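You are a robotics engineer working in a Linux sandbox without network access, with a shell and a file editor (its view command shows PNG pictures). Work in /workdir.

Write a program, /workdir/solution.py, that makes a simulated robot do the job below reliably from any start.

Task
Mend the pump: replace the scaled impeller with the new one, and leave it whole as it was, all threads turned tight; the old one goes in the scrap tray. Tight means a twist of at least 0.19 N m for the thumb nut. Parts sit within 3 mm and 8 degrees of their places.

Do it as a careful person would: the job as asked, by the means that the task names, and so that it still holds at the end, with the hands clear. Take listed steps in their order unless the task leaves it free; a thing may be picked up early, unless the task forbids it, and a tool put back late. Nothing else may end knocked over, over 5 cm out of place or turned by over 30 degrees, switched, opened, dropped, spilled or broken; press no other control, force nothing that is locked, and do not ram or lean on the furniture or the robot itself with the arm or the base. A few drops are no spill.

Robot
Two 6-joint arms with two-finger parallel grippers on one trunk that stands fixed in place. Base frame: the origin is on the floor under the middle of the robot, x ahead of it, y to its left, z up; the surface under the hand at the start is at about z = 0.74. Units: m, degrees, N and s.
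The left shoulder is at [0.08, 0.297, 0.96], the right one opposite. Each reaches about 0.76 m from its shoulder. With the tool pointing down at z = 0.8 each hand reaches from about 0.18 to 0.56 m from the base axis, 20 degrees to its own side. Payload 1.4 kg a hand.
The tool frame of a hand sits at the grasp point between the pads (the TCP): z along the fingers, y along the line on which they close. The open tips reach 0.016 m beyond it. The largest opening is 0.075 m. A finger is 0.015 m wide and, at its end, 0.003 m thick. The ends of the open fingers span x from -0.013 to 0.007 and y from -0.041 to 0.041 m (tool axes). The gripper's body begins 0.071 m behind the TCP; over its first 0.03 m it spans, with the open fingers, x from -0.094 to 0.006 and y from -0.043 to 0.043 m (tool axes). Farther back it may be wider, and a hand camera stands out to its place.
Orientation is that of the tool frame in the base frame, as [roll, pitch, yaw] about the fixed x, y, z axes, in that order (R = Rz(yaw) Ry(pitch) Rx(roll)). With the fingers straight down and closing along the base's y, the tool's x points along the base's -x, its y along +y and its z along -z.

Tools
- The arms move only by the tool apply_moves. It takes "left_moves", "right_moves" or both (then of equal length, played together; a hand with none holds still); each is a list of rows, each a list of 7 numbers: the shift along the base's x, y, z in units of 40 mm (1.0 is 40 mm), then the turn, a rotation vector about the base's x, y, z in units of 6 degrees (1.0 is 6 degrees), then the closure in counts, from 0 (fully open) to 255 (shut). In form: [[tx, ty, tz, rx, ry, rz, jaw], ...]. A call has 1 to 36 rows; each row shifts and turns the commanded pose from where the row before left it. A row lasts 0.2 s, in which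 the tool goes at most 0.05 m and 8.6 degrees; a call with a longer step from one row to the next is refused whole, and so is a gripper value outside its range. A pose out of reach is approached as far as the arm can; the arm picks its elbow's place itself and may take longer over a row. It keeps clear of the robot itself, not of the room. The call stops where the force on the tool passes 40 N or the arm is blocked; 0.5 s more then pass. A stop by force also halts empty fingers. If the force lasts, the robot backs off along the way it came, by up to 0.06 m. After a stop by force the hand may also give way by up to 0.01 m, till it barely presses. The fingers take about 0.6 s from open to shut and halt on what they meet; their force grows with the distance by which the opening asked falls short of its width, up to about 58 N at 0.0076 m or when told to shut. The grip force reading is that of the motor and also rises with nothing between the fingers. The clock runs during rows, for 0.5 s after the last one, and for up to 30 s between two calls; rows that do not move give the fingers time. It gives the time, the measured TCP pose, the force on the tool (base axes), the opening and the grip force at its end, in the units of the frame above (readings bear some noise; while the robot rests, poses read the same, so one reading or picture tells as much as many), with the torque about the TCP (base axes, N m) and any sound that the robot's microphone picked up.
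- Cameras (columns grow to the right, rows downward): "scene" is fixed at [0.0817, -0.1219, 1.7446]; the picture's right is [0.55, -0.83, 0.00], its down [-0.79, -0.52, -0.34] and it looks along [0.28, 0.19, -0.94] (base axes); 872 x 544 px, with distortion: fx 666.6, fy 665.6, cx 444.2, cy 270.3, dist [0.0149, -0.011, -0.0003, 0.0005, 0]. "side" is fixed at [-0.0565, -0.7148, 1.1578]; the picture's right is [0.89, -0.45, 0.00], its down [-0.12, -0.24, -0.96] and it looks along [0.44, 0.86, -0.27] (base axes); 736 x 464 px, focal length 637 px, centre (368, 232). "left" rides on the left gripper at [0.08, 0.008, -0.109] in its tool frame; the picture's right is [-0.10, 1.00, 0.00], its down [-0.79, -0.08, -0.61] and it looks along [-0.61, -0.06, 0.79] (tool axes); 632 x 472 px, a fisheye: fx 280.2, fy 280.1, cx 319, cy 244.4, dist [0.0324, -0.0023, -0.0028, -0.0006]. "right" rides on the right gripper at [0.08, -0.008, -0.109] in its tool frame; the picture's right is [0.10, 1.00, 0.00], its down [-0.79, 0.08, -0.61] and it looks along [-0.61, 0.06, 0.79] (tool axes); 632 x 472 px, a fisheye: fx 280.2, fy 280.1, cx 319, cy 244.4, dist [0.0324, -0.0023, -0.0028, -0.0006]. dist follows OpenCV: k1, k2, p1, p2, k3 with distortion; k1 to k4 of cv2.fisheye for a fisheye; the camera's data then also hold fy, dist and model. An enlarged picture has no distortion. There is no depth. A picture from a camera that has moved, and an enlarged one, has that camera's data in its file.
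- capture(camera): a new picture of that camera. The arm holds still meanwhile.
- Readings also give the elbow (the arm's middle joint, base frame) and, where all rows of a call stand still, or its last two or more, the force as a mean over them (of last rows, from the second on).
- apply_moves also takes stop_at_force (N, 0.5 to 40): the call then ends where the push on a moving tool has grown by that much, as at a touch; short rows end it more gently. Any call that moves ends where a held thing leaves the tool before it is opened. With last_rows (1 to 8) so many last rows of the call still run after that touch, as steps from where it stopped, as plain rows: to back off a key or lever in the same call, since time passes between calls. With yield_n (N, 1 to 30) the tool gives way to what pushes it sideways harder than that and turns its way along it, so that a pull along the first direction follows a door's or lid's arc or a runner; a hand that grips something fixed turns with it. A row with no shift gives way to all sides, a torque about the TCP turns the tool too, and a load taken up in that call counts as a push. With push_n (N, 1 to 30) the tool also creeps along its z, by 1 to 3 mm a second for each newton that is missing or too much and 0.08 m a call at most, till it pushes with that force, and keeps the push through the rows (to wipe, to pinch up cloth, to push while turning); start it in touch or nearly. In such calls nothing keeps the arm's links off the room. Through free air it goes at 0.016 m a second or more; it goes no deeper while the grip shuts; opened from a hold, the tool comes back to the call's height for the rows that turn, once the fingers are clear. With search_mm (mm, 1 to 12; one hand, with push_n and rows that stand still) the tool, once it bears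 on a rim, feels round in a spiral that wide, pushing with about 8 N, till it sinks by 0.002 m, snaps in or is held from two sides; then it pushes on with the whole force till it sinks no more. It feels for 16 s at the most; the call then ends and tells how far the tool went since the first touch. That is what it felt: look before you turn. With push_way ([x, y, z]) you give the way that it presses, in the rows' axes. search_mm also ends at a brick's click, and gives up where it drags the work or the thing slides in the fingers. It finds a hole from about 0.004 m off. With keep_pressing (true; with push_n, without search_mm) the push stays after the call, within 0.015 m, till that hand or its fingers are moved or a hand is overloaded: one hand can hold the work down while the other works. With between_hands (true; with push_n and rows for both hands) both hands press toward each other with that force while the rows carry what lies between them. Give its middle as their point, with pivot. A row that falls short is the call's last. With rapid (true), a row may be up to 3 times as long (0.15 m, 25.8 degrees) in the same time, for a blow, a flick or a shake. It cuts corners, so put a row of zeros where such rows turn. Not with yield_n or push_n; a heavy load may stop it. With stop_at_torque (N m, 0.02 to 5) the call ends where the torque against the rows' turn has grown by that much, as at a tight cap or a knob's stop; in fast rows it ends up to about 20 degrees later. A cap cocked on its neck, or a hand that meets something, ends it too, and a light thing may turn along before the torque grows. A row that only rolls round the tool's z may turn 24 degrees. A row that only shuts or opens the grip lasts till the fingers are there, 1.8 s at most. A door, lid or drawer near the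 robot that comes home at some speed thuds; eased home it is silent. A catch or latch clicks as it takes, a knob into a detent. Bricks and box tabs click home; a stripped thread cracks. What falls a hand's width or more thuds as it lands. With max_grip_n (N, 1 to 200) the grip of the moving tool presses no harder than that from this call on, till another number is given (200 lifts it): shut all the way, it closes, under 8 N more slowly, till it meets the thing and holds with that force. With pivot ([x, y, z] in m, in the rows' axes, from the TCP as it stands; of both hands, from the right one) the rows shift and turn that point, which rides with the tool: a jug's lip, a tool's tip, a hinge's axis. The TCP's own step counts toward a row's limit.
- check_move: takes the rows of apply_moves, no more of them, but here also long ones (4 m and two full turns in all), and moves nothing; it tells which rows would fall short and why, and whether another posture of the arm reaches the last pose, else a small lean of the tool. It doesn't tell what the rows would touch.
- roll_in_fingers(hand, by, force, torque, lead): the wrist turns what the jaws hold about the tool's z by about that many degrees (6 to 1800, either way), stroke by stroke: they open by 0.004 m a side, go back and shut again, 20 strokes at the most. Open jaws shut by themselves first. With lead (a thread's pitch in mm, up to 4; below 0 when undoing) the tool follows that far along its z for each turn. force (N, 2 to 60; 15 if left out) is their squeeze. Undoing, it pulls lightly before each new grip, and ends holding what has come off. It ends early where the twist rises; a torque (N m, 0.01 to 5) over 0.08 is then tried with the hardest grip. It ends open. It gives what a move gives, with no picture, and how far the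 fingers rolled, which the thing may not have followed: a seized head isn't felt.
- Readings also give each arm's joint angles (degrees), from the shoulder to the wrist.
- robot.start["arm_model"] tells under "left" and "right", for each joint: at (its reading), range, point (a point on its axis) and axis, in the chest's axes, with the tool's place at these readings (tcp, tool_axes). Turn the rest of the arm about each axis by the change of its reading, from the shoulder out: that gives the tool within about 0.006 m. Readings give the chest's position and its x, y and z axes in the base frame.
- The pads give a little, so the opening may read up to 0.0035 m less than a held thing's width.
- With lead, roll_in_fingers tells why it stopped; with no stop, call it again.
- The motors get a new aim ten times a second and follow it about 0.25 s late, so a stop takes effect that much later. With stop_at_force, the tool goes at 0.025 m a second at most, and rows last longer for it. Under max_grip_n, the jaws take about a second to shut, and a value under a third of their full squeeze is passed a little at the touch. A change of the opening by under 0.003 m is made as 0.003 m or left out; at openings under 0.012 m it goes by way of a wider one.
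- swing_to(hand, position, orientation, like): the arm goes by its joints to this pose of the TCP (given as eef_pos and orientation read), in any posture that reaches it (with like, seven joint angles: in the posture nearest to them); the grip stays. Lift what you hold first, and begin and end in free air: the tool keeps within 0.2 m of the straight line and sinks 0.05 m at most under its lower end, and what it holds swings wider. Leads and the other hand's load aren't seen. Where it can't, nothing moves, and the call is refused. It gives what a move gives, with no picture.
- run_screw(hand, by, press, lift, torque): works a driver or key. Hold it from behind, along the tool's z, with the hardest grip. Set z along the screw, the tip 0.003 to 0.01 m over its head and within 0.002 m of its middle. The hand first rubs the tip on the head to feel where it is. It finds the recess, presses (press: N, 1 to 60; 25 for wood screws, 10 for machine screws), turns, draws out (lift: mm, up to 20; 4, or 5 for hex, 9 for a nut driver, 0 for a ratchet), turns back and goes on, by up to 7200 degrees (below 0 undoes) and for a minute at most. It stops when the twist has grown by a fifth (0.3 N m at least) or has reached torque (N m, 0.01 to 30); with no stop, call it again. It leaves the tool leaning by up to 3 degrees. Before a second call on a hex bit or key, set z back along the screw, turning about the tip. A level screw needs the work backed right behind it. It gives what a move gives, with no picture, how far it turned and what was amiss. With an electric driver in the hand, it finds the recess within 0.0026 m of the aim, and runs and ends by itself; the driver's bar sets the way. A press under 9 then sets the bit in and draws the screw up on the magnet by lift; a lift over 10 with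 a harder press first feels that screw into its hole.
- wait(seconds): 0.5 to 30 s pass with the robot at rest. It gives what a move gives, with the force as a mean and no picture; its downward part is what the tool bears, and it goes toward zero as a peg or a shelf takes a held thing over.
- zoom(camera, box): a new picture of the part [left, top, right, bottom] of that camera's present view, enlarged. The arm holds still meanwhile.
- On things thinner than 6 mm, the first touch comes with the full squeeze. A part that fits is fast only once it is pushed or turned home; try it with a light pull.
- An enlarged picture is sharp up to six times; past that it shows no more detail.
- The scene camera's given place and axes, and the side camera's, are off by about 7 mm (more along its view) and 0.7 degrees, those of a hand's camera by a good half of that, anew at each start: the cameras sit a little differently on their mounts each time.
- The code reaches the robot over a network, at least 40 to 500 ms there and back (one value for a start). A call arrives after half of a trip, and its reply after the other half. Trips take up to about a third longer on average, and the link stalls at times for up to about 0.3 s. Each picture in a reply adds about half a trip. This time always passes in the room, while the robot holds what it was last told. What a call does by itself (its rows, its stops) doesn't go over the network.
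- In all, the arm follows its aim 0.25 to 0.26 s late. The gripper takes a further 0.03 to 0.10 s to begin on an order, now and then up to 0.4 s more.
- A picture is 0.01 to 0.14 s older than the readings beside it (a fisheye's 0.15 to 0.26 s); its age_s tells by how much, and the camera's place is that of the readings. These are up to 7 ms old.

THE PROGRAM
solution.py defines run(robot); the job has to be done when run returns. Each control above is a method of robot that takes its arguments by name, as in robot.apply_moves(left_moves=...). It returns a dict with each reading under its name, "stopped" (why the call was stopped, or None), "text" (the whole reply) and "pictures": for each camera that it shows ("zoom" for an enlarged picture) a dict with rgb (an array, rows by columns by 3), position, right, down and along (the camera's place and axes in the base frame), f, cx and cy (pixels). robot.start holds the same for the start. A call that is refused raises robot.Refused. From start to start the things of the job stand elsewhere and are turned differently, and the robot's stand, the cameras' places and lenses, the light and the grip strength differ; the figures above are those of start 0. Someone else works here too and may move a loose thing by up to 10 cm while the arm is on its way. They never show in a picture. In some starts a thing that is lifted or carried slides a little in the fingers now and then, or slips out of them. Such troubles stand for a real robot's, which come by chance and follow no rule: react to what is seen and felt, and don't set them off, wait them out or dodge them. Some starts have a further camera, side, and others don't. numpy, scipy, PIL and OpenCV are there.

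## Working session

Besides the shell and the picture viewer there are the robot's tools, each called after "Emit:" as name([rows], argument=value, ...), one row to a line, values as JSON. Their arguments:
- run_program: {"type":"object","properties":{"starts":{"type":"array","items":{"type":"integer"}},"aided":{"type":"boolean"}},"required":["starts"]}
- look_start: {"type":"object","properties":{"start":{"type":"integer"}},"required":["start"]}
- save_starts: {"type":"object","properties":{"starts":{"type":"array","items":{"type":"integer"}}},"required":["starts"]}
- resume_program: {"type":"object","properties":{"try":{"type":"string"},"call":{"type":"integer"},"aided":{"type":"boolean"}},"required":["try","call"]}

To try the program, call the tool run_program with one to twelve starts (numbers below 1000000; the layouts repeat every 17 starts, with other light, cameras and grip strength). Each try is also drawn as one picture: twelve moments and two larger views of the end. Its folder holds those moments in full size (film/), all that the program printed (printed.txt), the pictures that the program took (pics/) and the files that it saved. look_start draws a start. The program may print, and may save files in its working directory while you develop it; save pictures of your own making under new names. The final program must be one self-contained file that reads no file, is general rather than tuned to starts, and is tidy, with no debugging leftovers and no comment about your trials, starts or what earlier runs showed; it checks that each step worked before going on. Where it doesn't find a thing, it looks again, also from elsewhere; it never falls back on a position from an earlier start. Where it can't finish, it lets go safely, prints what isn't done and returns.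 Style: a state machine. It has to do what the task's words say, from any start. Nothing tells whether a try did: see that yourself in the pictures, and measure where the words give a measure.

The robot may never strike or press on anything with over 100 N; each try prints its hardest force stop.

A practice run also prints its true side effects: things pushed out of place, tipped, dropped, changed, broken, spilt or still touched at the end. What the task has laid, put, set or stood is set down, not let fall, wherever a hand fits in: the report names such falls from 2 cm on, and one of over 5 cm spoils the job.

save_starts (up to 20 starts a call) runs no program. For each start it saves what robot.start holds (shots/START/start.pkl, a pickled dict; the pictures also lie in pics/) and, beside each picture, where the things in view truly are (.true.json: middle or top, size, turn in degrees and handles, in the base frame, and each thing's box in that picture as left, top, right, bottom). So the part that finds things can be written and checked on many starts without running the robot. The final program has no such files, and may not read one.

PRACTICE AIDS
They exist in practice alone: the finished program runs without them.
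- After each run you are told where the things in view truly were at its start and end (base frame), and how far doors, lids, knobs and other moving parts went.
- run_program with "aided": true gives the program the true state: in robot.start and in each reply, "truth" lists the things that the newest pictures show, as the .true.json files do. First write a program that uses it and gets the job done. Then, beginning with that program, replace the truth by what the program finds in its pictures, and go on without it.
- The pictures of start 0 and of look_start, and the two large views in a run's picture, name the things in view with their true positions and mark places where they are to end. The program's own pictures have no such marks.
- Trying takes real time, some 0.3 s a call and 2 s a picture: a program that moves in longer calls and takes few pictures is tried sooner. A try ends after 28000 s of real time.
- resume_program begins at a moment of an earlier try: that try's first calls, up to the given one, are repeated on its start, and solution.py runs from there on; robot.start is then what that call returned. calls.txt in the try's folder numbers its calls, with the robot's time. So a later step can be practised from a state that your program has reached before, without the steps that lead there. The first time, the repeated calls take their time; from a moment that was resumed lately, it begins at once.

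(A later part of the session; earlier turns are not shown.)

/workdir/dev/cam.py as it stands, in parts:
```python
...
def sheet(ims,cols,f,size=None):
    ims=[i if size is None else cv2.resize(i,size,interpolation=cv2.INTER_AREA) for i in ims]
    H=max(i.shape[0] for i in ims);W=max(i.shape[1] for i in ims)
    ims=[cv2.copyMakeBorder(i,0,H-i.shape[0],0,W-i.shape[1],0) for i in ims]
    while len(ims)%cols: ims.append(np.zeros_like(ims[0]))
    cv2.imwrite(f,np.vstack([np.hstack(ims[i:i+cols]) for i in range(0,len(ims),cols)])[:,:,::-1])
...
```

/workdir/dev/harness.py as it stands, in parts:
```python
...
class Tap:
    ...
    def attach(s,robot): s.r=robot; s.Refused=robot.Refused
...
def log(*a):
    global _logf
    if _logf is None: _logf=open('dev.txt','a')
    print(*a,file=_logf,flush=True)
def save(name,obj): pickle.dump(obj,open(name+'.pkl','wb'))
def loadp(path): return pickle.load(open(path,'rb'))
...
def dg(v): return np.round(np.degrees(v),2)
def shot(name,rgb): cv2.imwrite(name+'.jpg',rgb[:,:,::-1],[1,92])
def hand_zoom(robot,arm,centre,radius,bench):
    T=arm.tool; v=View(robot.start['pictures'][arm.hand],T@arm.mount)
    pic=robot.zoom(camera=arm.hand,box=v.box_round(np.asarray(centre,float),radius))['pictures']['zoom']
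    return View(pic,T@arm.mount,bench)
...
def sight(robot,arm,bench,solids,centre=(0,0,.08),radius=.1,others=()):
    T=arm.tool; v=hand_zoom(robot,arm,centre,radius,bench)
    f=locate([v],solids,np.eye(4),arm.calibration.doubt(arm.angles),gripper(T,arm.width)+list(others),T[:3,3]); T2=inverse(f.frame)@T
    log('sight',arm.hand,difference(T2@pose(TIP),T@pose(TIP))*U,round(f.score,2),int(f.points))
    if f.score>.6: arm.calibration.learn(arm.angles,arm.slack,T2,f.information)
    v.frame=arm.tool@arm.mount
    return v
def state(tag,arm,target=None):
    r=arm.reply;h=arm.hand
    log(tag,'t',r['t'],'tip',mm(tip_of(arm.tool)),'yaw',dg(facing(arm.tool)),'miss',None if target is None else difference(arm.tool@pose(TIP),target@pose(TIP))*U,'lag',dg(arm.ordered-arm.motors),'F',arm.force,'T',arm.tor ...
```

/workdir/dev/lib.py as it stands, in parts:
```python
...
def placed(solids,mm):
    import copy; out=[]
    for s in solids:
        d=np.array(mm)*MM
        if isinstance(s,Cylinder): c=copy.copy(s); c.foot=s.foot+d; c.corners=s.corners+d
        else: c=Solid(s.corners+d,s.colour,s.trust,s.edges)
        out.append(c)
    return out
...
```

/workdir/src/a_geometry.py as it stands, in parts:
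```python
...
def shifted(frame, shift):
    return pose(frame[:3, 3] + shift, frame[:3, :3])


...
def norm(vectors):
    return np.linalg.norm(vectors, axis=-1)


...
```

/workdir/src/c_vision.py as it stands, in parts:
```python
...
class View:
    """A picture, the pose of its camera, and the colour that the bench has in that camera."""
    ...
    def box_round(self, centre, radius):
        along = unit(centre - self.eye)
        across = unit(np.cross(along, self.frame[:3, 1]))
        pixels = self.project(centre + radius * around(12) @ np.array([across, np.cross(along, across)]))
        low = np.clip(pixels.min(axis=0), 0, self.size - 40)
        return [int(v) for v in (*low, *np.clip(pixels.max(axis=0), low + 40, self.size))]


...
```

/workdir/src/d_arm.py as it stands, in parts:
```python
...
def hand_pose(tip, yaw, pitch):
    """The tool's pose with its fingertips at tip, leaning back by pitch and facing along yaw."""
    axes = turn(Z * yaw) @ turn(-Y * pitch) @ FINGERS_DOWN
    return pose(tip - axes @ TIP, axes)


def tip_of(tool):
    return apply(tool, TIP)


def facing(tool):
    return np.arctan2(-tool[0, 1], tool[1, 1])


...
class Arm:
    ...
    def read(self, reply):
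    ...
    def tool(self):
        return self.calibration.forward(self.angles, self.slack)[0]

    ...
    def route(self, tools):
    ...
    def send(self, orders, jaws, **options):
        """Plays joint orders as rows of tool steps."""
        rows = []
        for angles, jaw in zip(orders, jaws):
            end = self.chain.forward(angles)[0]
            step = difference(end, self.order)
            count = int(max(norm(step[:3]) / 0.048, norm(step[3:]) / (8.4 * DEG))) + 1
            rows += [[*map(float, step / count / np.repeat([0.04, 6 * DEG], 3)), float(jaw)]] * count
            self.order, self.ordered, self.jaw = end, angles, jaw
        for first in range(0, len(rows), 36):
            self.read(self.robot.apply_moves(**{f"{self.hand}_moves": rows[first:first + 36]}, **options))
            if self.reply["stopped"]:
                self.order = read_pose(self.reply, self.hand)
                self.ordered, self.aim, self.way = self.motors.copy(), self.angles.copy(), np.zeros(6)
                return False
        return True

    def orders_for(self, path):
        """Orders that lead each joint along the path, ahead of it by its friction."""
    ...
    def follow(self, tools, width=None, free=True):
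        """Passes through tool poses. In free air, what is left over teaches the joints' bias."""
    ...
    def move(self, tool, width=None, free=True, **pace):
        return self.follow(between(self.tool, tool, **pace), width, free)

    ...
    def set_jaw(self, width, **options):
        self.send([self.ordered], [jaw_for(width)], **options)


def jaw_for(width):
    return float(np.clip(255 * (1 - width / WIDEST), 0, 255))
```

```bash
cd /workdir; cat runs/008_start0/dev.txt; cat > dev/sh.py <<'EOF'
import sys; sys.path.insert(0,'/workdir/dev')
from cam import *
cols,size=int(sys.argv[1]),int(sys.argv[2])
ims=[cv2.imread(f)[:,:,::-1] for f in sys.argv[3:]]
sheet([cv2.resize(i,(size,int(size*i.shape[0]/i.shape[1])),interpolation=cv2.INTER_AREA) for i in ims],cols,'/tmp/s.png')
EOF
python3 dev/sh.py 3 400 runs/008_start0/s[0-4].jpg
```

```text
back t 51.3 tip [  0.   52.4 121.8] yaw -90.9 miss [ 0.04 -1.59  0.77 -0.37  0.14 -0.21] lag [-0.24  0.71 -0.6   0.32 -0.21 -0.36] F [-10.    3.2  -1.4] T [-0.04 -0.04  0.1 ] w 36.0 g 0.1 
shut t 52.4 tip [ -0.5  52.5 121.9] yaw -90.94 miss [-0.51 -1.45  0.89 -0.36  0.43 -0.25] lag [-0.17  0.57 -0.35 -0.07 -0.1  -0.29] F [-3.99  0.6  -0.13] T [ 0.07 -0.05  0.1 ] w 24.7 g 57.7 
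[([0.46, 0.149, 0.864], -90.0, 0), ([0.46, 0.041, 0.864], -90.0, 0)]
turn t 53.6 tip [ -0.   53.5 122.6] yaw -88.3 miss [-0.02 -0.53  1.58 -0.09  0.36 -0.61] lag [-0.2  -0.93  0.77 -1.04  0.87  1.2 ] F [ 3.8 -2.   1.4] T [-0.11 -0.29 -0.17] w 24.7 g 58.6 
turn t 54.6 tip [ -0.   53.4 123. ] yaw -85.07 miss [-0.03 -0.63  1.95 -0.18  0.34 -0.39] lag [-0.24 -0.85  0.73 -0.97  0.93  0.97] F [ 9.1 -2.9  0.1] T [ 0.09  0.17 -0.16] w 24.7 g 57.9 
turn t 55.5 tip [  0.2  53.  122.8] yaw -82.12 miss [ 0.19 -0.95  1.83 -0.22  0.25 -0.44] lag [ 0.28 -0.83  0.66 -0.83  0.94  1.  ] F [ 6.8 -0.6  0.6] T [-0.13  0.18 -0.12] w 24.7 g 57.8 
turn t 56.4 tip [  0.2  53.1 122.9] yaw -78.65 miss [ 0.19 -0.94  1.85 -0.26  0.08  0.03] lag [ 0.25 -0.61  0.33 -0.42  0.85  0.5 ] F [ 6.7 -1.5  0.9] T [-0.01  0.28 -0.15] w 24.7 g 58.0 
turn t 57.3 tip [  0.1  53.  122.5] yaw -76.3 miss [ 0.11 -1.05  1.52 -0.3   0.18 -0.62] lag [ 0.25 -0.75  0.47 -0.65  1.02  1.16] F [ 1.8  0.3 -0.6] T [-0.05 -0.33 -0.13] w 24.7 g 57.7 
turn t 58.2 tip [  0.2  52.9 122.8] yaw -72.94 miss [ 0.21 -1.05  1.82 -0.27  0.16 -0.25] lag [ 0.28 -0.72  0.49 -0.61  0.94  0.79] F [ 4.7 -0.8 -0.1] T [-0.04 -0.21 -0.1 ] w 24.7 g 57.8 
turn t 62.2 tip [ -0.2  53.7 122.1] yaw 49.15 miss [-0.22 -0.32  1.13 -0.16 -0.03 -0.17] lag [ 0.4   0.95 -0.8   0.44  0.73  0.74] F [-2.9  1.7  0.2] T [ 0.1   0.31 -0.1 ] w 24.7 g 58.0 
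[([0.46, 0.149, 0.864], 50.0, 0), ([0.46, 0.041, 0.864], -90.0, 0)]
open t 63.6 tip [  0.2  54.1 122.2] yaw 49.28 miss [ 0.18  0.07  1.21 -0.05 -0.14 -0.04] lag [ 0.35  0.95 -0.78  0.44  0.58  0.62] F [-2.41  2.34 -0.04] T [-0.07  0.04 -0.08] w 35.8 g 0.0 
back t 68.1 tip [  0.2  52.7 121.5] yaw -90.92 miss [ 0.2  -1.28  0.47 -0.33 -0.03 -0.24] lag [-0.24  0.78 -0.69  0.47 -0.11 -0.24] F [-6.2  1.3 -0.6] T [ 0.01 -0.06  0.1 ] w 35.8 g 0.1 
shut t 69.2 tip [ -0.4  52.8 121.6] yaw -90.84 miss [-0.42 -1.18  0.56 -0.23  0.32 -0.15] lag [-0.23  0.57 -0.32 -0.02 -0.08 -0.34] F [-7.41  1.85 -0.39] T [-0.07 -0.45  0.02] w 24.5 g 58.6 
turn t 73.5 tip [  0.4  54.5 121.9] yaw 49.38 miss [ 0.36  0.52  0.95  0.09 -0.11  0.06] lag [ 0.29  0.86 -0.69  0.35  0.6   0.64] F [-3.4  4.2  0.2] T [-0.29  0.07 -0.14] w 24.2 g 57.9 
[([0.46, 0.149, 0.864], -171.0, 0), ([0.46, 0.041, 0.864], -90.0, 0)]
open t 74.7 tip [  0.5  54.5 122. ] yaw 49.47 miss [ 0.51  0.45  1.03  0.08 -0.15  0.15] lag [ 0.3   0.85 -0.67  0.35  0.59  0.54] F [-3.31  2.36  0.14] T [-0.08  0.04 -0.03] w 36.2 g 0.0 
back t 79.3 tip [  1.9  53.2 121.7] yaw -90.61 miss [ 1.92 -0.78  0.74  0.07  0.06  0.07] lag [-0.21  0.28  0.17 -0.05 -0.32 -0.43] F [ 2.  -1.4 -0.1] T [0.11 0.04 0.13] w 36.2 g 0.0 
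shut t 80.4 tip [ -0.3  53.4 121.6] yaw -90.75 miss [-0.28 -0.6   0.59  0.04  0.57 -0.07] lag [-0.25  0.26  0.17 -0.53 -0.08 -0.3 ] F [-2.37  0.14  0.33] T [0.11 0.08 0.1 ] w 24.5 g 57.7 
turn t 84.8 tip [ -0.1  54.1 121.4] yaw 49.28 miss [-0.14  0.11  0.43  0.15  0.07 -0.04] lag [ 0.22  0.7  -0.57 -0.06  0.6   0.62] F [-8.4  5.   0.1] T [-0.25 -0.33 -0.12] w 24.5 g 57.8 
[([0.46, 0.149, 0.865], -30.0, 0), ([0.46, 0.041, 0.864], -90.0, 0)]
open t 86.1 tip [  0.4  53.9 121.6] yaw 49.49 miss [ 0.39 -0.09  0.6   0.12 -0.07  0.18] lag [ 0.21  0.71 -0.54  0.    0.56  0.39] F [-3.2   2.15 -0.46] T [-0.02  0.05 -0.07] w 36.5 g 0.0 
back t 90.7 tip [  2.7  53.5 121.4] yaw -90.57 miss [ 2.69 -0.5   0.45 -0.04 -0.53  0.11] lag [-0.37  0.71 -0.59  0.62 -0.47 -0.48] F [-3.4  0.3 -1.6] T [ 0.04 -0.06  0.08] w 36.5 g 0.0 
shut t 91.8 tip [  0.2  53.8 121.4] yaw -90.79 miss [ 0.17 -0.22  0.38  0.08  0.32 -0.11] lag [-0.37  0.4  -0.1  -0.45 -0.24 -0.27] F [-5.36  0.8   0.2 ] T [-0.01 -0.32 -0.01] w 24.7 g 58.3 
turn t 96.1 tip [  0.5  54.5 121.8] yaw 49.28 miss [ 0.51  0.52  0.76  0.21 -0.11 -0.04] lag [ 0.25  0.77 -0.61  0.27  0.39  0.62] F [-1.3  2.4  0.2] T [-0.06  0.17 -0.07] w 24.7 g 58.1 
[([0.46, 0.149, 0.865], 110.0, 0), ([0.46, 0.041, 0.864], -90.0, 0)]
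calls 66
```

View /tmp/s.png

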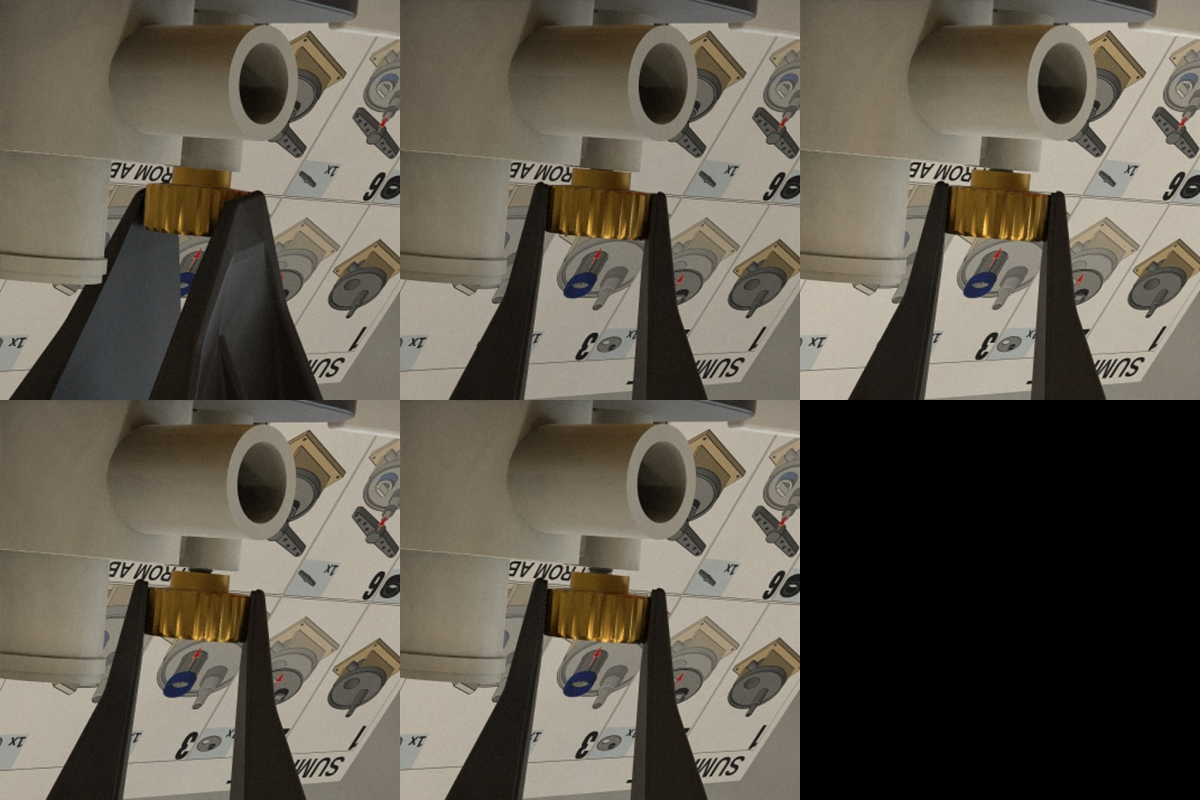

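```bash
cd /workdir; cat > solution.py <<'EOF'
import sys; sys.path.insert(0,'/workdir/dev')
from harness import *
def run(real):
    robot,A,B,c=loadp('/workdir/runs/008_start0/ck1.pkl'); robot.attach(real)
    try:
        a=A['left']; az=np.arctan2(c[1]+.054-.3,.4)
        def at(yaw,z=.121): return hand_pose(np.array([0,.054,z]),az+yaw*DEG,15*DEG)
        def arc(y0,y1,z0=.121,z1=.121,step=8):
            n=int(np.ceil(abs(y1-y0)/step)); return [at(y0+(y1-y0)*k/n,z0+(z1-z0)*k/n) for k in range(1,n+1)]
        def look(name):
            r=robot.zoom(camera='right',box=View(robot.start['pictures']['right'],A['right'].tool@A['right'].mount).box_round(np.array([0,.054,.125]),.03))
            shot(name,r['pictures']['zoom']['rgb']); log([ (t['centre'],t['yaw'],t['tilt']) for t in r.get('truth',[]) if t['name']=='thumb nut'][0])
        z=.1225
        for k in range(20):
            a.set_jaw(36*MM)
            a.follow(arc(70,-70,z,z)); state('back',a,at(-70,z))
            a.set_jaw(0)
            a.follow(arc(-70,70,z,z+.0004),free=False); z+=.0004; state('turn',a,at(70,z))
            z0=tip_of(a.tool)[2]
            a.follow([at(70,z+.005)],free=False); state('pull',a,at(70,z)); look(f's{k}')
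            if tip_of(a.tool)[2]-z0>.003: break
        log('calls',robot.calls); save('ck1',(robot,A,B,c))
    finally: save('calls',robot.log)
EOF
```

```text
(no output)
```

Emit:
resume_program(try="008_start0", call=66, aided=true)

```text
start 0: the program ran to its end; ended at 244 s after 72 calls; force stops 0; side effects: pump nut0 is still touched; picture: runs/009_start0/film.png
truly, at the start (base frame, m): new impeller middle [0.281, -0.008, 0.752], turned 148.0 degrees; pump housing middle [0.446, 0.095, 0.851], turned -90.0 degrees; thumb nut middle [0.46, 0.149, 0.864], turned -90.0 degrees; thumb nut middle [0.46, 0.041, 0.864], turned -90.0 degrees; scaled impeller middle [0.46, 0.095, 0.839], turned -90.0 degrees; pump scrap top [0.46, 0.263, 0.744], turned -92.0 degrees; green plug middle [0.371, -0.249, 0.748], turned 0.0 degrees; blue plug middle [0.327, -0.234, 0.748], turned 0.0 degrees; white plug middle [0.283, -0.269, 0.748], turned 0.0 degrees; red plug middle [0.239, -0.224, 0.748], turned 0.0 degrees; yellow plug middle [0.195, -0.254, 0.748], turned 0.0 degrees; scrap tray middle [0.46, 0.263, 0.752], turned -92.0 degrees; bearing ring middle [0.495, 0.4, 0.746], turned 90.0 degrees; wiring chart middle [0.744, -0.45, 0.873], turned -90.0 degrees; strainer basket middle [0.575, 0.392, 0.767], turned -65.0 degrees; leaflet middle [0.672, 0.006, 0.873], turned -92.0 degrees
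truly, at the end (base frame, m): new impeller middle [0.281, -0.008, 0.752], turned 148.0 degrees; pump housing middle [0.446, 0.095, 0.851], turned -90.0 degrees; thumb nut middle [0.459, 0.149, 0.872], turned -8.0 degrees; thumb nut middle [0.46, 0.041, 0.864], turned -90.0 degrees; scaled impeller middle [0.46, 0.095, 0.839], turned -90.0 degrees; pump scrap top [0.46, 0.263, 0.744], turned -92.0 degrees; scrap tray middle [0.46, 0.263, 0.752], turned -92.0 degrees; blue plug middle [0.327, -0.234, 0.748], turned 0.0 degrees; red plug middle [0.239, -0.224, 0.748], turned 0.0 degrees; leaflet middle [0.672, 0.006, 0.873], turned -92.0 degrees; green plug middle [0.371, -0.249, 0.748], turned 0.0 degrees; white plug middle [0.283, -0.269, 0.748], turned 0.0 degrees; bearing ring middle [0.495, 0.4, 0.746], turned 90.0 degrees; strainer basket middle [0.575, 0.392, 0.767], turned -65.0 degrees; filter cylinder middle [0.665, 0.395, 0.774], turned -90.0 degrees; short spray arm middle [0.56, 0.477, 0.753], turned -1.0 degrees
```

```bash
cd /workdir; head -3 runs/008_start0/calls.txt; tail -2 runs/008_start0/calls.txt; grep -v back runs/009_start0/dev.txt | cut -c1-220
```

```text
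1 2.1 s apply_moves
2 5.0 s apply_moves
3 5.9 s apply_moves
65 96.1 s apply_moves
66 96.3 s zoom
turn t 107.5 tip [  0.8  54.5 123.6] yaw 49.38 miss [0.76 0.54 0.72 0.24 0.04 0.06] lag [ 0.35  0.56 -0.12  0.1   0.39  0.36] F [-0.3  2.2  1.2] T [-0.34 -0.05 -0.15] w 24.5 g 57.6 
pull t 108.4 tip [  0.5  54.7 125. ] yaw 49.45 miss [0.46 0.66 2.13 0.26 0.06 0.13] lag [ 0.38 -0.99 -0.73  0.8   0.37  0.28] F [-1.3  2.2 -4.3] T [-0.34 -0.22 -0.05] w 24.5 g 58.3 
([0.46, 0.149, 0.866], -111.0, 0)
turn t 119.7 tip [  0.4  54.6 122.5] yaw 49.3 miss [ 0.42  0.55 -0.76  0.29 -0.2  -0.02] lag [ 0.2   0.75 -0.52  0.61  0.3   0.52] F [-0.5  1.9  0.5] T [-0.17 -0.15 -0.12] w 24.5 g 58.0 
pull t 120.6 tip [  0.1  54.9 123.9] yaw 49.54 miss [ 0.1   0.91  0.63  0.35 -0.21  0.22] lag [ 0.21 -0.76 -1.19  1.32  0.22  0.28] F [-2.6  2.4 -5.5] T [-0.11 -0.18 -0.07] w 24.5 g 57.8 
([0.46, 0.149, 0.866], 30.0, 0)
turn t 131.9 tip [ -0.4  54.1 123. ] yaw 49.5 miss [-0.42  0.08 -0.73 -0.02 -0.08  0.18] lag [ 0.25  0.88 -0.5   0.46  0.71  0.35] F [-1.4  2.3  0.1] T [-0.14  0.17 -0.12] w 24.7 g 58.4 
pull t 132.8 tip [ -0.6  53.9 124.2] yaw 49.53 miss [-0.61 -0.12  0.53  0.19  0.06  0.21] lag [ 0.15 -0.91 -0.77  0.88  0.57  0.23] F [-2.1  3.1 -5.5] T [-0.34 -0.15 -0.1 ] w 24.7 g 57.7 
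([0.46, 0.149, 0.866], 169.0, 0)
turn t 144.2 tip [ -0.4  53.9 121.5] yaw 49.28 miss [-0.36 -0.11 -2.58  0.08  0.16 -0.04] lag [ 0.23  0.52 -0.63  0.71  0.66  0.53] F [-1.4  1.4  0.1] T [-0.2   0.05 -0.15] w 24.5 g 58.4 
pull t 145.1 tip [ -1.   54.3 122.8] yaw 49.74 miss [-0.99  0.25 -1.32  0.15  0.25  0.42] lag [ 0.23 -1.06 -1.22  1.24  0.6   0.05] F [-5.9  5.  -7.7] T [-0.24 -0.18 -0.14] w 24.5 g 58.0 
([0.46, 0.149, 0.867], -52.0, 0)
turn t 156.3 tip [  0.3  54.2 123.9] yaw 49.26 miss [ 0.26  0.24 -0.55  0.36 -0.23 -0.06] lag [ 0.12  0.78 -0.59  0.64  0.21  0.37] F [-0.9  2.1 -0.8] T [-0.27 -0.24 -0.12] w 24.5 g 57.9 
pull t 157.2 tip [ -0.3  54.5 124.6] yaw 49.37 miss [-0.29  0.45  0.11  0.44 -0.15  0.05] lag [ 0.1  -0.83 -1.27  1.39  0.15  0.24] F [-5.9  5.5 -5.7] T [-0.32 -0.35 -0.1 ] w 24.5 g 58.3 
([0.46, 0.149, 0.867], 89.0, 0)
turn t 168.6 tip [  0.4  54.8 123.6] yaw 49.34 miss [ 0.45  0.85 -1.27  0.42  0.22  0.02] lag [ 0.27  0.32 -0.02 -0.    0.44  0.4 ] F [-6.1  5.  -0.2] T [-0.33 -0.32 -0.11] w 24.7 g 58.0 
pull t 169.5 tip [  0.7  54.9 125.4] yaw 49.37 miss [0.65 0.91 0.48 0.46 0.11 0.05] lag [ 0.25 -1.2  -0.61  0.77  0.35  0.35] F [ 1.1  1.  -2.9] T [-0.21 -0.15 -0.03] w 24.7 g 58.3 
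([0.46, 0.149, 0.868], -131.0, 0)
turn t 180.8 tip [  0.3  54.7 124.4] yaw 49.33 miss [ 0.3   0.67 -0.9   0.31 -0.04  0.01] lag [ 0.23  0.63 -0.44  0.41  0.47  0.31] F [-7.   6.1 -0.4] T [-0.36 -0.33 -0.07] w 24.5 g 58.2 
pull t 181.7 tip [  0.1  54.8 125.9] yaw 49.36 miss [ 0.13  0.76  0.56  0.31 -0.07  0.04] lag [ 0.26 -0.87 -1.11  1.2   0.45  0.28] F [-5.9  3.1 -3.1] T [-0.29 -0.26 -0.05] w 24.2 g 58.2 
([0.46, 0.149, 0.868], 9.0, 0)
turn t 193.1 tip [  0.2  54.2 125. ] yaw 49.36 miss [ 0.25  0.23 -0.72  0.45 -0.14  0.04] lag [ 0.1   0.63 -0.41  0.11  0.23  0.21] F [-0.7  1.8  0.5] T [-0.2  -0.19 -0.11] w 24.5 g 58.3 
pull t 193.9 tip [  0.1  54.2 126. ] yaw 49.35 miss [ 0.14  0.18  0.31  0.49 -0.15  0.03] lag [ 0.07 -0.95 -1.05  0.92  0.19  0.19] F [ 0.1  2.  -4.3] T [-0.15 -0.16 -0.08] w 24.5 g 57.6 
([0.46, 0.149, 0.868], 151.0, 0)
turn t 205.5 tip [  0.1  54.  124.8] yaw 49.4 miss [ 0.09  0.04 -1.32 -0.01  0.02  0.09] lag [ 0.35  0.66 -0.59  0.45  0.77  0.39] F [-0.6  1.7  0.4] T [-0.19 -0.09 -0.17] w 24.7 g 58.1 
pull t 206.4 tip [ -0.1  54.6 125.8] yaw 49.55 miss [-0.13  0.6  -0.31  0.13  0.04  0.23] lag [ 0.29 -0.92 -1.24  1.18  0.63  0.25] F [-6.1  4.6 -5.8] T [-0.27 -0.18 -0.08] w 24.7 g 58.2 
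([0.46, 0.149, 0.869], -69.0, 0)
turn t 217.8 tip [  0.5  54.8 124.6] yaw 49.35 miss [ 0.49  0.85 -1.88  0.32 -0.03  0.03] lag [ 0.26  0.54 -0.56  0.62  0.39  0.46] F [-8.1  6.1 -0.2] T [-0.39 -0.28 -0.11] w 24.5 g 57.8 
pull t 218.7 tip [  0.6  54.8 126.1] yaw 49.51 miss [ 0.63  0.8  -0.42  0.39 -0.14  0.2 ] lag [ 0.22 -1.   -1.17  1.39  0.27  0.25] F [ 0.1  2.3 -3.1] T [-0.34 -0.18 -0.1 ] w 24.5 g 57.5 
([0.46, 0.149, 0.869], 71.0, 0)
turn t 230.2 tip [  0.   54.1 124.6] yaw 49.35 miss [ 0.    0.13 -2.34  0.19 -0.07  0.03] lag [ 0.19  0.64 -0.83  0.76  0.54  0.44] F [-4.7  4.2  1.4] T [-0.15  0.16 -0.1 ] w 24.2 g 58.3 
pull t 231.1 tip [ -0.2  54.6 125.9] yaw 49.54 miss [-0.18  0.57 -1.03  0.28 -0.11  0.23] lag [ 0.19 -0.87 -1.51  1.5   0.43  0.24] F [-2.6  2.4 -5.6] T [-0.07  0.11 -0.02] w 24.2 g 57.9 
([0.46, 0.149, 0.87], -148.0, 0)
turn t 242.5 tip [  0.5  55.2 124.7] yaw 49.34 miss [ 0.5   1.24 -2.55  0.61 -0.08  0.02] lag [ 0.17  0.47 -0.55  0.73  0.06  0.32] F [-5.3  3.8 -0.3] T [-0.08  0.01 -0.09] w 24.7 g 57.8 
pull t 243.6 tip [  0.4  54.5 128.7] yaw 49.36 miss [ 0.36  0.54  1.45  0.71 -0.11  0.04] lag [ 0.02 -1.03 -0.64  0.86 -0.05  0.15] F [ 5.9 -0.8 -1.3] T [ 0.06  0.02 -0.07] w 24.7 g 58.4 
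([0.459, 0.149, 0.872], -8.0, 1)
calls 138
```

```bash
cd /workdir
cat > solution.py <<'EOF'
import sys; sys.path.insert(0,'/workdir/dev')
from harness import *
def run(real):
    robot,A,B,c=loadp('/workdir/runs/007_start0/ck1.pkl'); robot.attach(real)
    try:
        a=A['left']; az=np.arctan2(c[1]+.054-.3,.4)
        def at(yaw,z=.121): return hand_pose(np.array([0,.054,z]),az+yaw*DEG,15*DEG)
        def look():
            r=robot.zoom(camera='right',box=View(robot.start['pictures']['right'],A['right'].tool@A['right'].mount).box_round(np.array([0,.054,.125]),.03))
            return [t['yaw'] for t in r.get('truth',[]) if t['name']=='thumb nut'][0]
        a.move(at(30)); a.set_jaw(0)
        for y in list(range(28,0,-2))+list(range(-4,-40,-5)):
            a.follow([at(y),at(y),at(y)],free=False)
            log(y,'yaw',dg(facing(a.tool)-az),'lag',dg(a.ordered-a.motors),'T',a.torque,'nut',look(),[l for l in a.reply['text'].split('\n') if 'ound' in l or 'hear' in l])
        log(a.reply['text'])
    finally: save('calls',robot.log)
EOF
```

```text
(no output)
```

Emit:
resume_program(try="007_start0", call=40, aided=true)

```text
start 0: the program ran to its end; ended at 87 s after 46 calls; force stops 0; side effects: pump nut0 is still touched; picture: runs/010_start0/film.png
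truly, at the start (base frame, m): new impeller middle [0.281, -0.008, 0.752], turned 148.0 degrees; pump housing middle [0.446, 0.095, 0.851], turned -90.0 degrees; thumb nut middle [0.46, 0.149, 0.864], turned -90.0 degrees; thumb nut middle [0.46, 0.041, 0.864], turned -90.0 degrees; scaled impeller middle [0.46, 0.095, 0.839], turned -90.0 degrees; pump scrap top [0.46, 0.263, 0.744], turned -92.0 degrees; green plug middle [0.371, -0.249, 0.748], turned 0.0 degrees; blue plug middle [0.327, -0.234, 0.748], turned 0.0 degrees; white plug middle [0.283, -0.269, 0.748], turned 0.0 degrees; red plug middle [0.239, -0.224, 0.748], turned 0.0 degrees; yellow plug middle [0.195, -0.254, 0.748], turned 0.0 degrees; scrap tray middle [0.46, 0.263, 0.752], turned -92.0 degrees; bearing ring middle [0.495, 0.4, 0.746], turned 90.0 degrees; wiring chart middle [0.744, -0.45, 0.873], turned -90.0 degrees; strainer basket middle [0.575, 0.392, 0.767], turned -65.0 degrees; leaflet middle [0.672, 0.006, 0.873], turned -92.0 degrees
truly, at the end (base frame, m): new impeller middle [0.281, -0.008, 0.752], turned 148.0 degrees; pump housing middle [0.446, 0.095, 0.851], turned -90.0 degrees; thumb nut middle [0.46, 0.149, 0.864], turned -121.0 degrees; thumb nut middle [0.46, 0.041, 0.864], turned -90.0 degrees; scaled impeller middle [0.46, 0.095, 0.839], turned -90.0 degrees; pump scrap top [0.46, 0.263, 0.744], turned -92.0 degrees; scrap tray middle [0.46, 0.263, 0.752], turned -92.0 degrees; blue plug middle [0.327, -0.234, 0.748], turned 0.0 degrees; red plug middle [0.239, -0.224, 0.748], turned 0.0 degrees; green plug middle [0.371, -0.249, 0.748], turned 0.0 degrees; leaflet middle [0.672, 0.006, 0.873], turned -92.0 degrees; white plug middle [0.283, -0.269, 0.748],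 turned 0.0 degrees; bearing ring middle [0.495, 0.4, 0.746], turned 90.0 degrees; strainer basket middle [0.575, 0.392, 0.767], turned -65.0 degrees; filter cylinder middle [0.665, 0.395, 0.774], turned -90.0 degrees; short spray arm middle [0.56, 0.477, 0.753], turned -1.0 degrees
```

```bash
cd /workdir; cat runs/010_start0/dev.txt | cut -c1-200
```

```text
28 yaw 28.64 lag [ 0.25 -0.77  0.36 -0.48 -0.77 -1.19] T [0.13 0.09 0.18] nut -91.0 []
26 yaw 27.12 lag [ 0.24 -0.86  0.5  -0.68 -0.92 -1.66] T [-0.24  0.07  0.25] nut -93.0 []
24 yaw 25.26 lag [-0.21 -0.63  0.17 -0.39 -0.91 -1.78] T [0.08 0.07 0.28] nut -95.0 []
22 yaw 23.29 lag [-0.18 -0.7   0.26 -0.49 -0.9  -1.79] T [ 0.01 -0.01  0.26] nut -97.0 []
20 yaw 21.8 lag [-0.19 -0.8   0.38 -0.63 -1.02 -2.31] T [-0.04  0.02  0.32] nut -98.0 []
18 yaw 19.85 lag [-0.21 -0.83  0.43 -0.65 -0.98 -2.37] T [0.05 0.02 0.36] nut -100.0 []
16 yaw 18.14 lag [-0.17 -0.88  0.48 -0.72 -1.06 -2.62] T [ 0.11 -0.01  0.38] nut -102.0 []
14 yaw 16.1 lag [-0.16 -0.74  0.2  -0.4  -1.08 -2.58] T [ 0.14 -0.03  0.43] nut -104.0 []
12 yaw 14.21 lag [-0.18 -0.81  0.27 -0.44 -1.06 -2.69] T [ 0.11 -0.08  0.51] nut -106.0 []
10 yaw 12.49 lag [-0.13 -0.83  0.31 -0.5  -1.1  -2.94] T [ 0.19 -0.1   0.5 ] nut -107.0 []
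8 yaw 10.75 lag [-0.14 -0.87  0.35 -0.53 -1.2  -3.2 ] T [ 0.18 -0.08  0.55] nut -109.0 []
6 yaw 8.81 lag [-0.17 -0.85  0.36 -0.54 -1.22 -3.26] T [ 0.22 -0.1   0.59] nut -111.0 []
4 yaw 7.25 lag [-0.15 -0.92  0.43 -0.6  -1.26 -3.7 ] T [ 0.21 -0.09  0.62] nut -112.0 []
2 yaw 5.25 lag [-0.25 -0.85  0.28 -0.4  -1.37 -3.67] T [ 0.24 -0.1   0.63] nut -114.0 []
-4 yaw -0.62 lag [-0.14 -0.61  0.03  0.11 -1.16 -3.82] T [ 0.25 -0.04  0.6 ] nut -115.0 []
-9 yaw -6.53 lag [-0.13 -0.58 -0.76  0.61 -0.94 -2.92] T [ 0.17 -0.21  0.49] nut -115.0 []
-14 yaw -12.43 lag [-0.12  0.83 -0.99  1.01 -0.63 -2.07] T [ 0.18 -0.17  0.35] nut -115.0 []
-19 yaw -17.61 lag [-0.22  0.71 -0.74  0.99 -0.56 -1.99] T [ 0.12 -0.08  0.33] nut -115.0 []
-24 yaw -21.3 lag [-0.23  0.73 -0.75  1.17 -0.76 -3.3 ] T [ 0.06 -0.19  0.5 ] nut -116.0 []
-29 yaw -25.47 lag [-0.15  0.68 -0.69  1.19 -0.7  -4.12] T [ 0.02 -0.12  0.73] nut -117.0 []
-34 yaw -30.05 lag [-0.18  0.77 -0.81  1.41 -0.7  -4.58] T [ 0.05 -0.01  0.74] nut -120.0 []
-39 yaw -35.91 lag [-0.22  0.73 -0.68  1.   -0.62 -3.74] T [ 0.02 -0.03  0.59] nut -120.0 []
t: 86.4
left_eef_pos: [0.4646, 0.14, 0.8828]
left_orientation: [175.0, 19.5, 118.6]
left_force: [-3.5, -0.6, 0.6]
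left_mean force: [-4.27, -0.34, -0.01]
left_wrist_torque: [0.02, -0.03, 0.59]
left_width: 0.0247
left_grasp_force: 57.7
left_joint angles: [21.9, 29.2, 0.0, 89.9, 42.6, 81.7, -37.3]
left_elbow: [0.198, 0.245, 1.1911]
right_eef_pos: [0.3133, -0.031, 0.8794]
right_orientation: [173.8, 62.0, -139.4]
right_force: [0.9, 1.4, -0.3]
right_mean force: [0.9, 0.59, -0.74]
right_wrist_torque: [-0.08, 0.0, -0.01]
right_width: 0.0749
right_grasp_force: 0.0
right_joint angles: [45.7, -0.9, 0.0, 154.8, -36.1, 88.3, 2.4]
right_elbow: [0.0711, -0.2889, 1.2241]
left joints allow a turn about the tool's z of: [70.0, -160.0]
chest position: [-0.0, -0.0, 0.96]
chest axes: [[1.0, 0.0, 0.0], [0.0, 1.0, 0.0], [0.0, 0.0, 1.0]]
```

```bash
cd /workdir
python3 - <<'EOF'
import re
s=open('/workdir/src/d_arm.py').read()
s=s.replace("""            count = int(max(norm(step[:3]) / 0.048, norm(step[3:]) / (8.4 * DEG))) + 1
""","""            size = max(norm(step[:3]) / 0.048, norm(step[3:]) / (8.4 * DEG))
            count = int(size / (3 if options.get("rapid") else 1)) + 1
""")
open('/workdir/src/d_arm.py','w').write(s)
EOF
cat > solution.py <<'EOF'
import sys; sys.path.insert(0,'/workdir/dev')
from harness import *
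def run(real):
    robot,A,B,c=loadp('/workdir/runs/009_start0/ck1.pkl'); robot.attach(real)
    try:
        a=A['left']; b=A['right']
        def azi(p): return np.arctan2(c[1]+p[1]-.3,.4+p[0])
        def hp(p,pitch=15,yaw=0): p=np.array(p)*MM; return hand_pose(p,azi(p)+yaw*DEG,pitch*DEG)
        views=[]
        def snap(name,arm,p,rad):
            v=hand_zoom(robot,arm,np.array(p)*MM,rad*MM,B[arm.hand]); shot(name,v.picture['rgb']); views.append((name,v,arm.tool,arm.width))
        T=a.tool; a.move(shifted(T,Z*.02)); state('up',a)
        snap('n1',a,tip_of(a.tool)/MM,35); snap('n2',b,(0,54,130),30)
        b.move(hand_pose(np.array([-.16,-.18,.12]),50*DEG,60*DEG))
        def park(x,y):
            a.move(hp((x,y,150))); a.move(hp((x,y,20))); state('over',a)
            for z in (12,8,5,2,-1):
                a.move(hp((x,y,z)),free=z>9); state(f'z{z}',a)
            a.set_jaw(40*MM); a.move(hp((x,y,60))); snap(f'p{y}',a,(x,y,8),40); a.move(hp((x,y,160)))
        park(-130,120)
        a.move(hp((0,-54,160)),36*MM)
        W1=STAND+placed(HOUSING,(0,0,DECK))+placed(NUT,(0,-54,DECK+POST))
        sight(robot,a,B['left'],W1)
        def at(yaw,z): return hp((0,-54,z),15,yaw)
        def arc(y0,y1,z0,z1,step):
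            n=int(np.ceil(abs(y1-y0)/step)); return [at(y0+(y1-y0)*k/n,z0+(z1-z0)*k/n) for k in range(1,n+1)]
        a.move(at(85,140)); sight(robot,a,B['left'],W1)
        a.move(at(85,121)); z=121
        for k in range(20):
            o=[a.ordered]+a.orders_for(a.route(arc(85,-85,z,z,20))); o+=[o[-1]]*2
            a.send(o,[jaw_for(36*MM)]*(len(o)-1)+[255],rapid=True); state('shut',a,at(-85,z)); z0=tip_of(a.tool)[2]
            o=a.orders_for(a.route(arc(-85,85,z,z+.5,17)+[at(85,z+6)])); z+=.47
            a.send(o,[255]*len(o),rapid=True); state('turn',a,at(85,z))
            if tip_of(a.tool)[2]-z0>.0035: break
        a.move(shifted(a.tool,Z*.02)); snap('n3',a,tip_of(a.tool)/MM,35)
        park(-130,70)
        log('calls',robot.calls); save('ck1',(robot,A,B,c)); save('views',views)
    finally: save('calls',robot.log)
EOF
```

```text
(no output)
```

Emit:
resume_program(try="009_start0", call=138, aided=true)

```text
start 0: the program ran to its end; ended at 368 s after 59 calls; force stops 0; side effects: none; picture: runs/011_start0/film.png
truly, at the start (base frame, m): new impeller middle [0.281, -0.008, 0.752], turned 148.0 degrees; pump housing middle [0.446, 0.095, 0.851], turned -90.0 degrees; thumb nut middle [0.46, 0.149, 0.864], turned -90.0 degrees; thumb nut middle [0.46, 0.041, 0.864], turned -90.0 degrees; scaled impeller middle [0.46, 0.095, 0.839], turned -90.0 degrees; pump scrap top [0.46, 0.263, 0.744], turned -92.0 degrees; green plug middle [0.371, -0.249, 0.748], turned 0.0 degrees; blue plug middle [0.327, -0.234, 0.748], turned 0.0 degrees; white plug middle [0.283, -0.269, 0.748], turned 0.0 degrees; red plug middle [0.239, -0.224, 0.748], turned 0.0 degrees; yellow plug middle [0.195, -0.254, 0.748], turned 0.0 degrees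; scrap tray middle [0.46, 0.263, 0.752], turned -92.0 degrees; bearing ring middle [0.495, 0.4, 0.746], turned 90.0 degrees; wiring chart middle [0.744, -0.45, 0.873], turned -90.0 degrees; strainer basket middle [0.575, 0.392, 0.767], turned -65.0 degrees; leaflet middle [0.672, 0.006, 0.873], turned -92.0 degrees
truly, at the end (base frame, m): new impeller middle [0.281, -0.008, 0.752], turned 148.0 degrees; pump housing middle [0.446, 0.095, 0.851], turned -90.0 degrees; thumb nut middle [0.331, 0.215, 0.748], turned -75.0 degrees; thumb nut middle [0.327, 0.167, 0.748], turned -115.0 degrees; scaled impeller middle [0.46, 0.095, 0.839], turned -90.0 degrees; pump scrap top [0.46, 0.263, 0.744], turned -92.0 degrees; red plug middle [0.239, -0.224, 0.748], turned 0.0 degrees; blue plug middle [0.327, -0.234, 0.748], turned 0.0 degrees; green plug middle [0.371, -0.249, 0.748], turned 0.0 degrees; white plug middle [0.283, -0.269, 0.748], turned 0.0 degrees; scrap tray middle [0.46, 0.263, 0.752], turned -92.0 degrees; bearing ring middle [0.495, 0.4, 0.746], turned 90.0 degrees; strainer basket middle [0.575, 0.392, 0.767], turned -65.0 degrees; leaflet middle [0.672, 0.006, 0.873], turned -92.0 degrees; short spray arm middle [0.56, 0.477, 0.753], turned -1.0 degrees; filter cylinder middle [0.665, 0.395, 0.774], turned -90.0 degrees
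```

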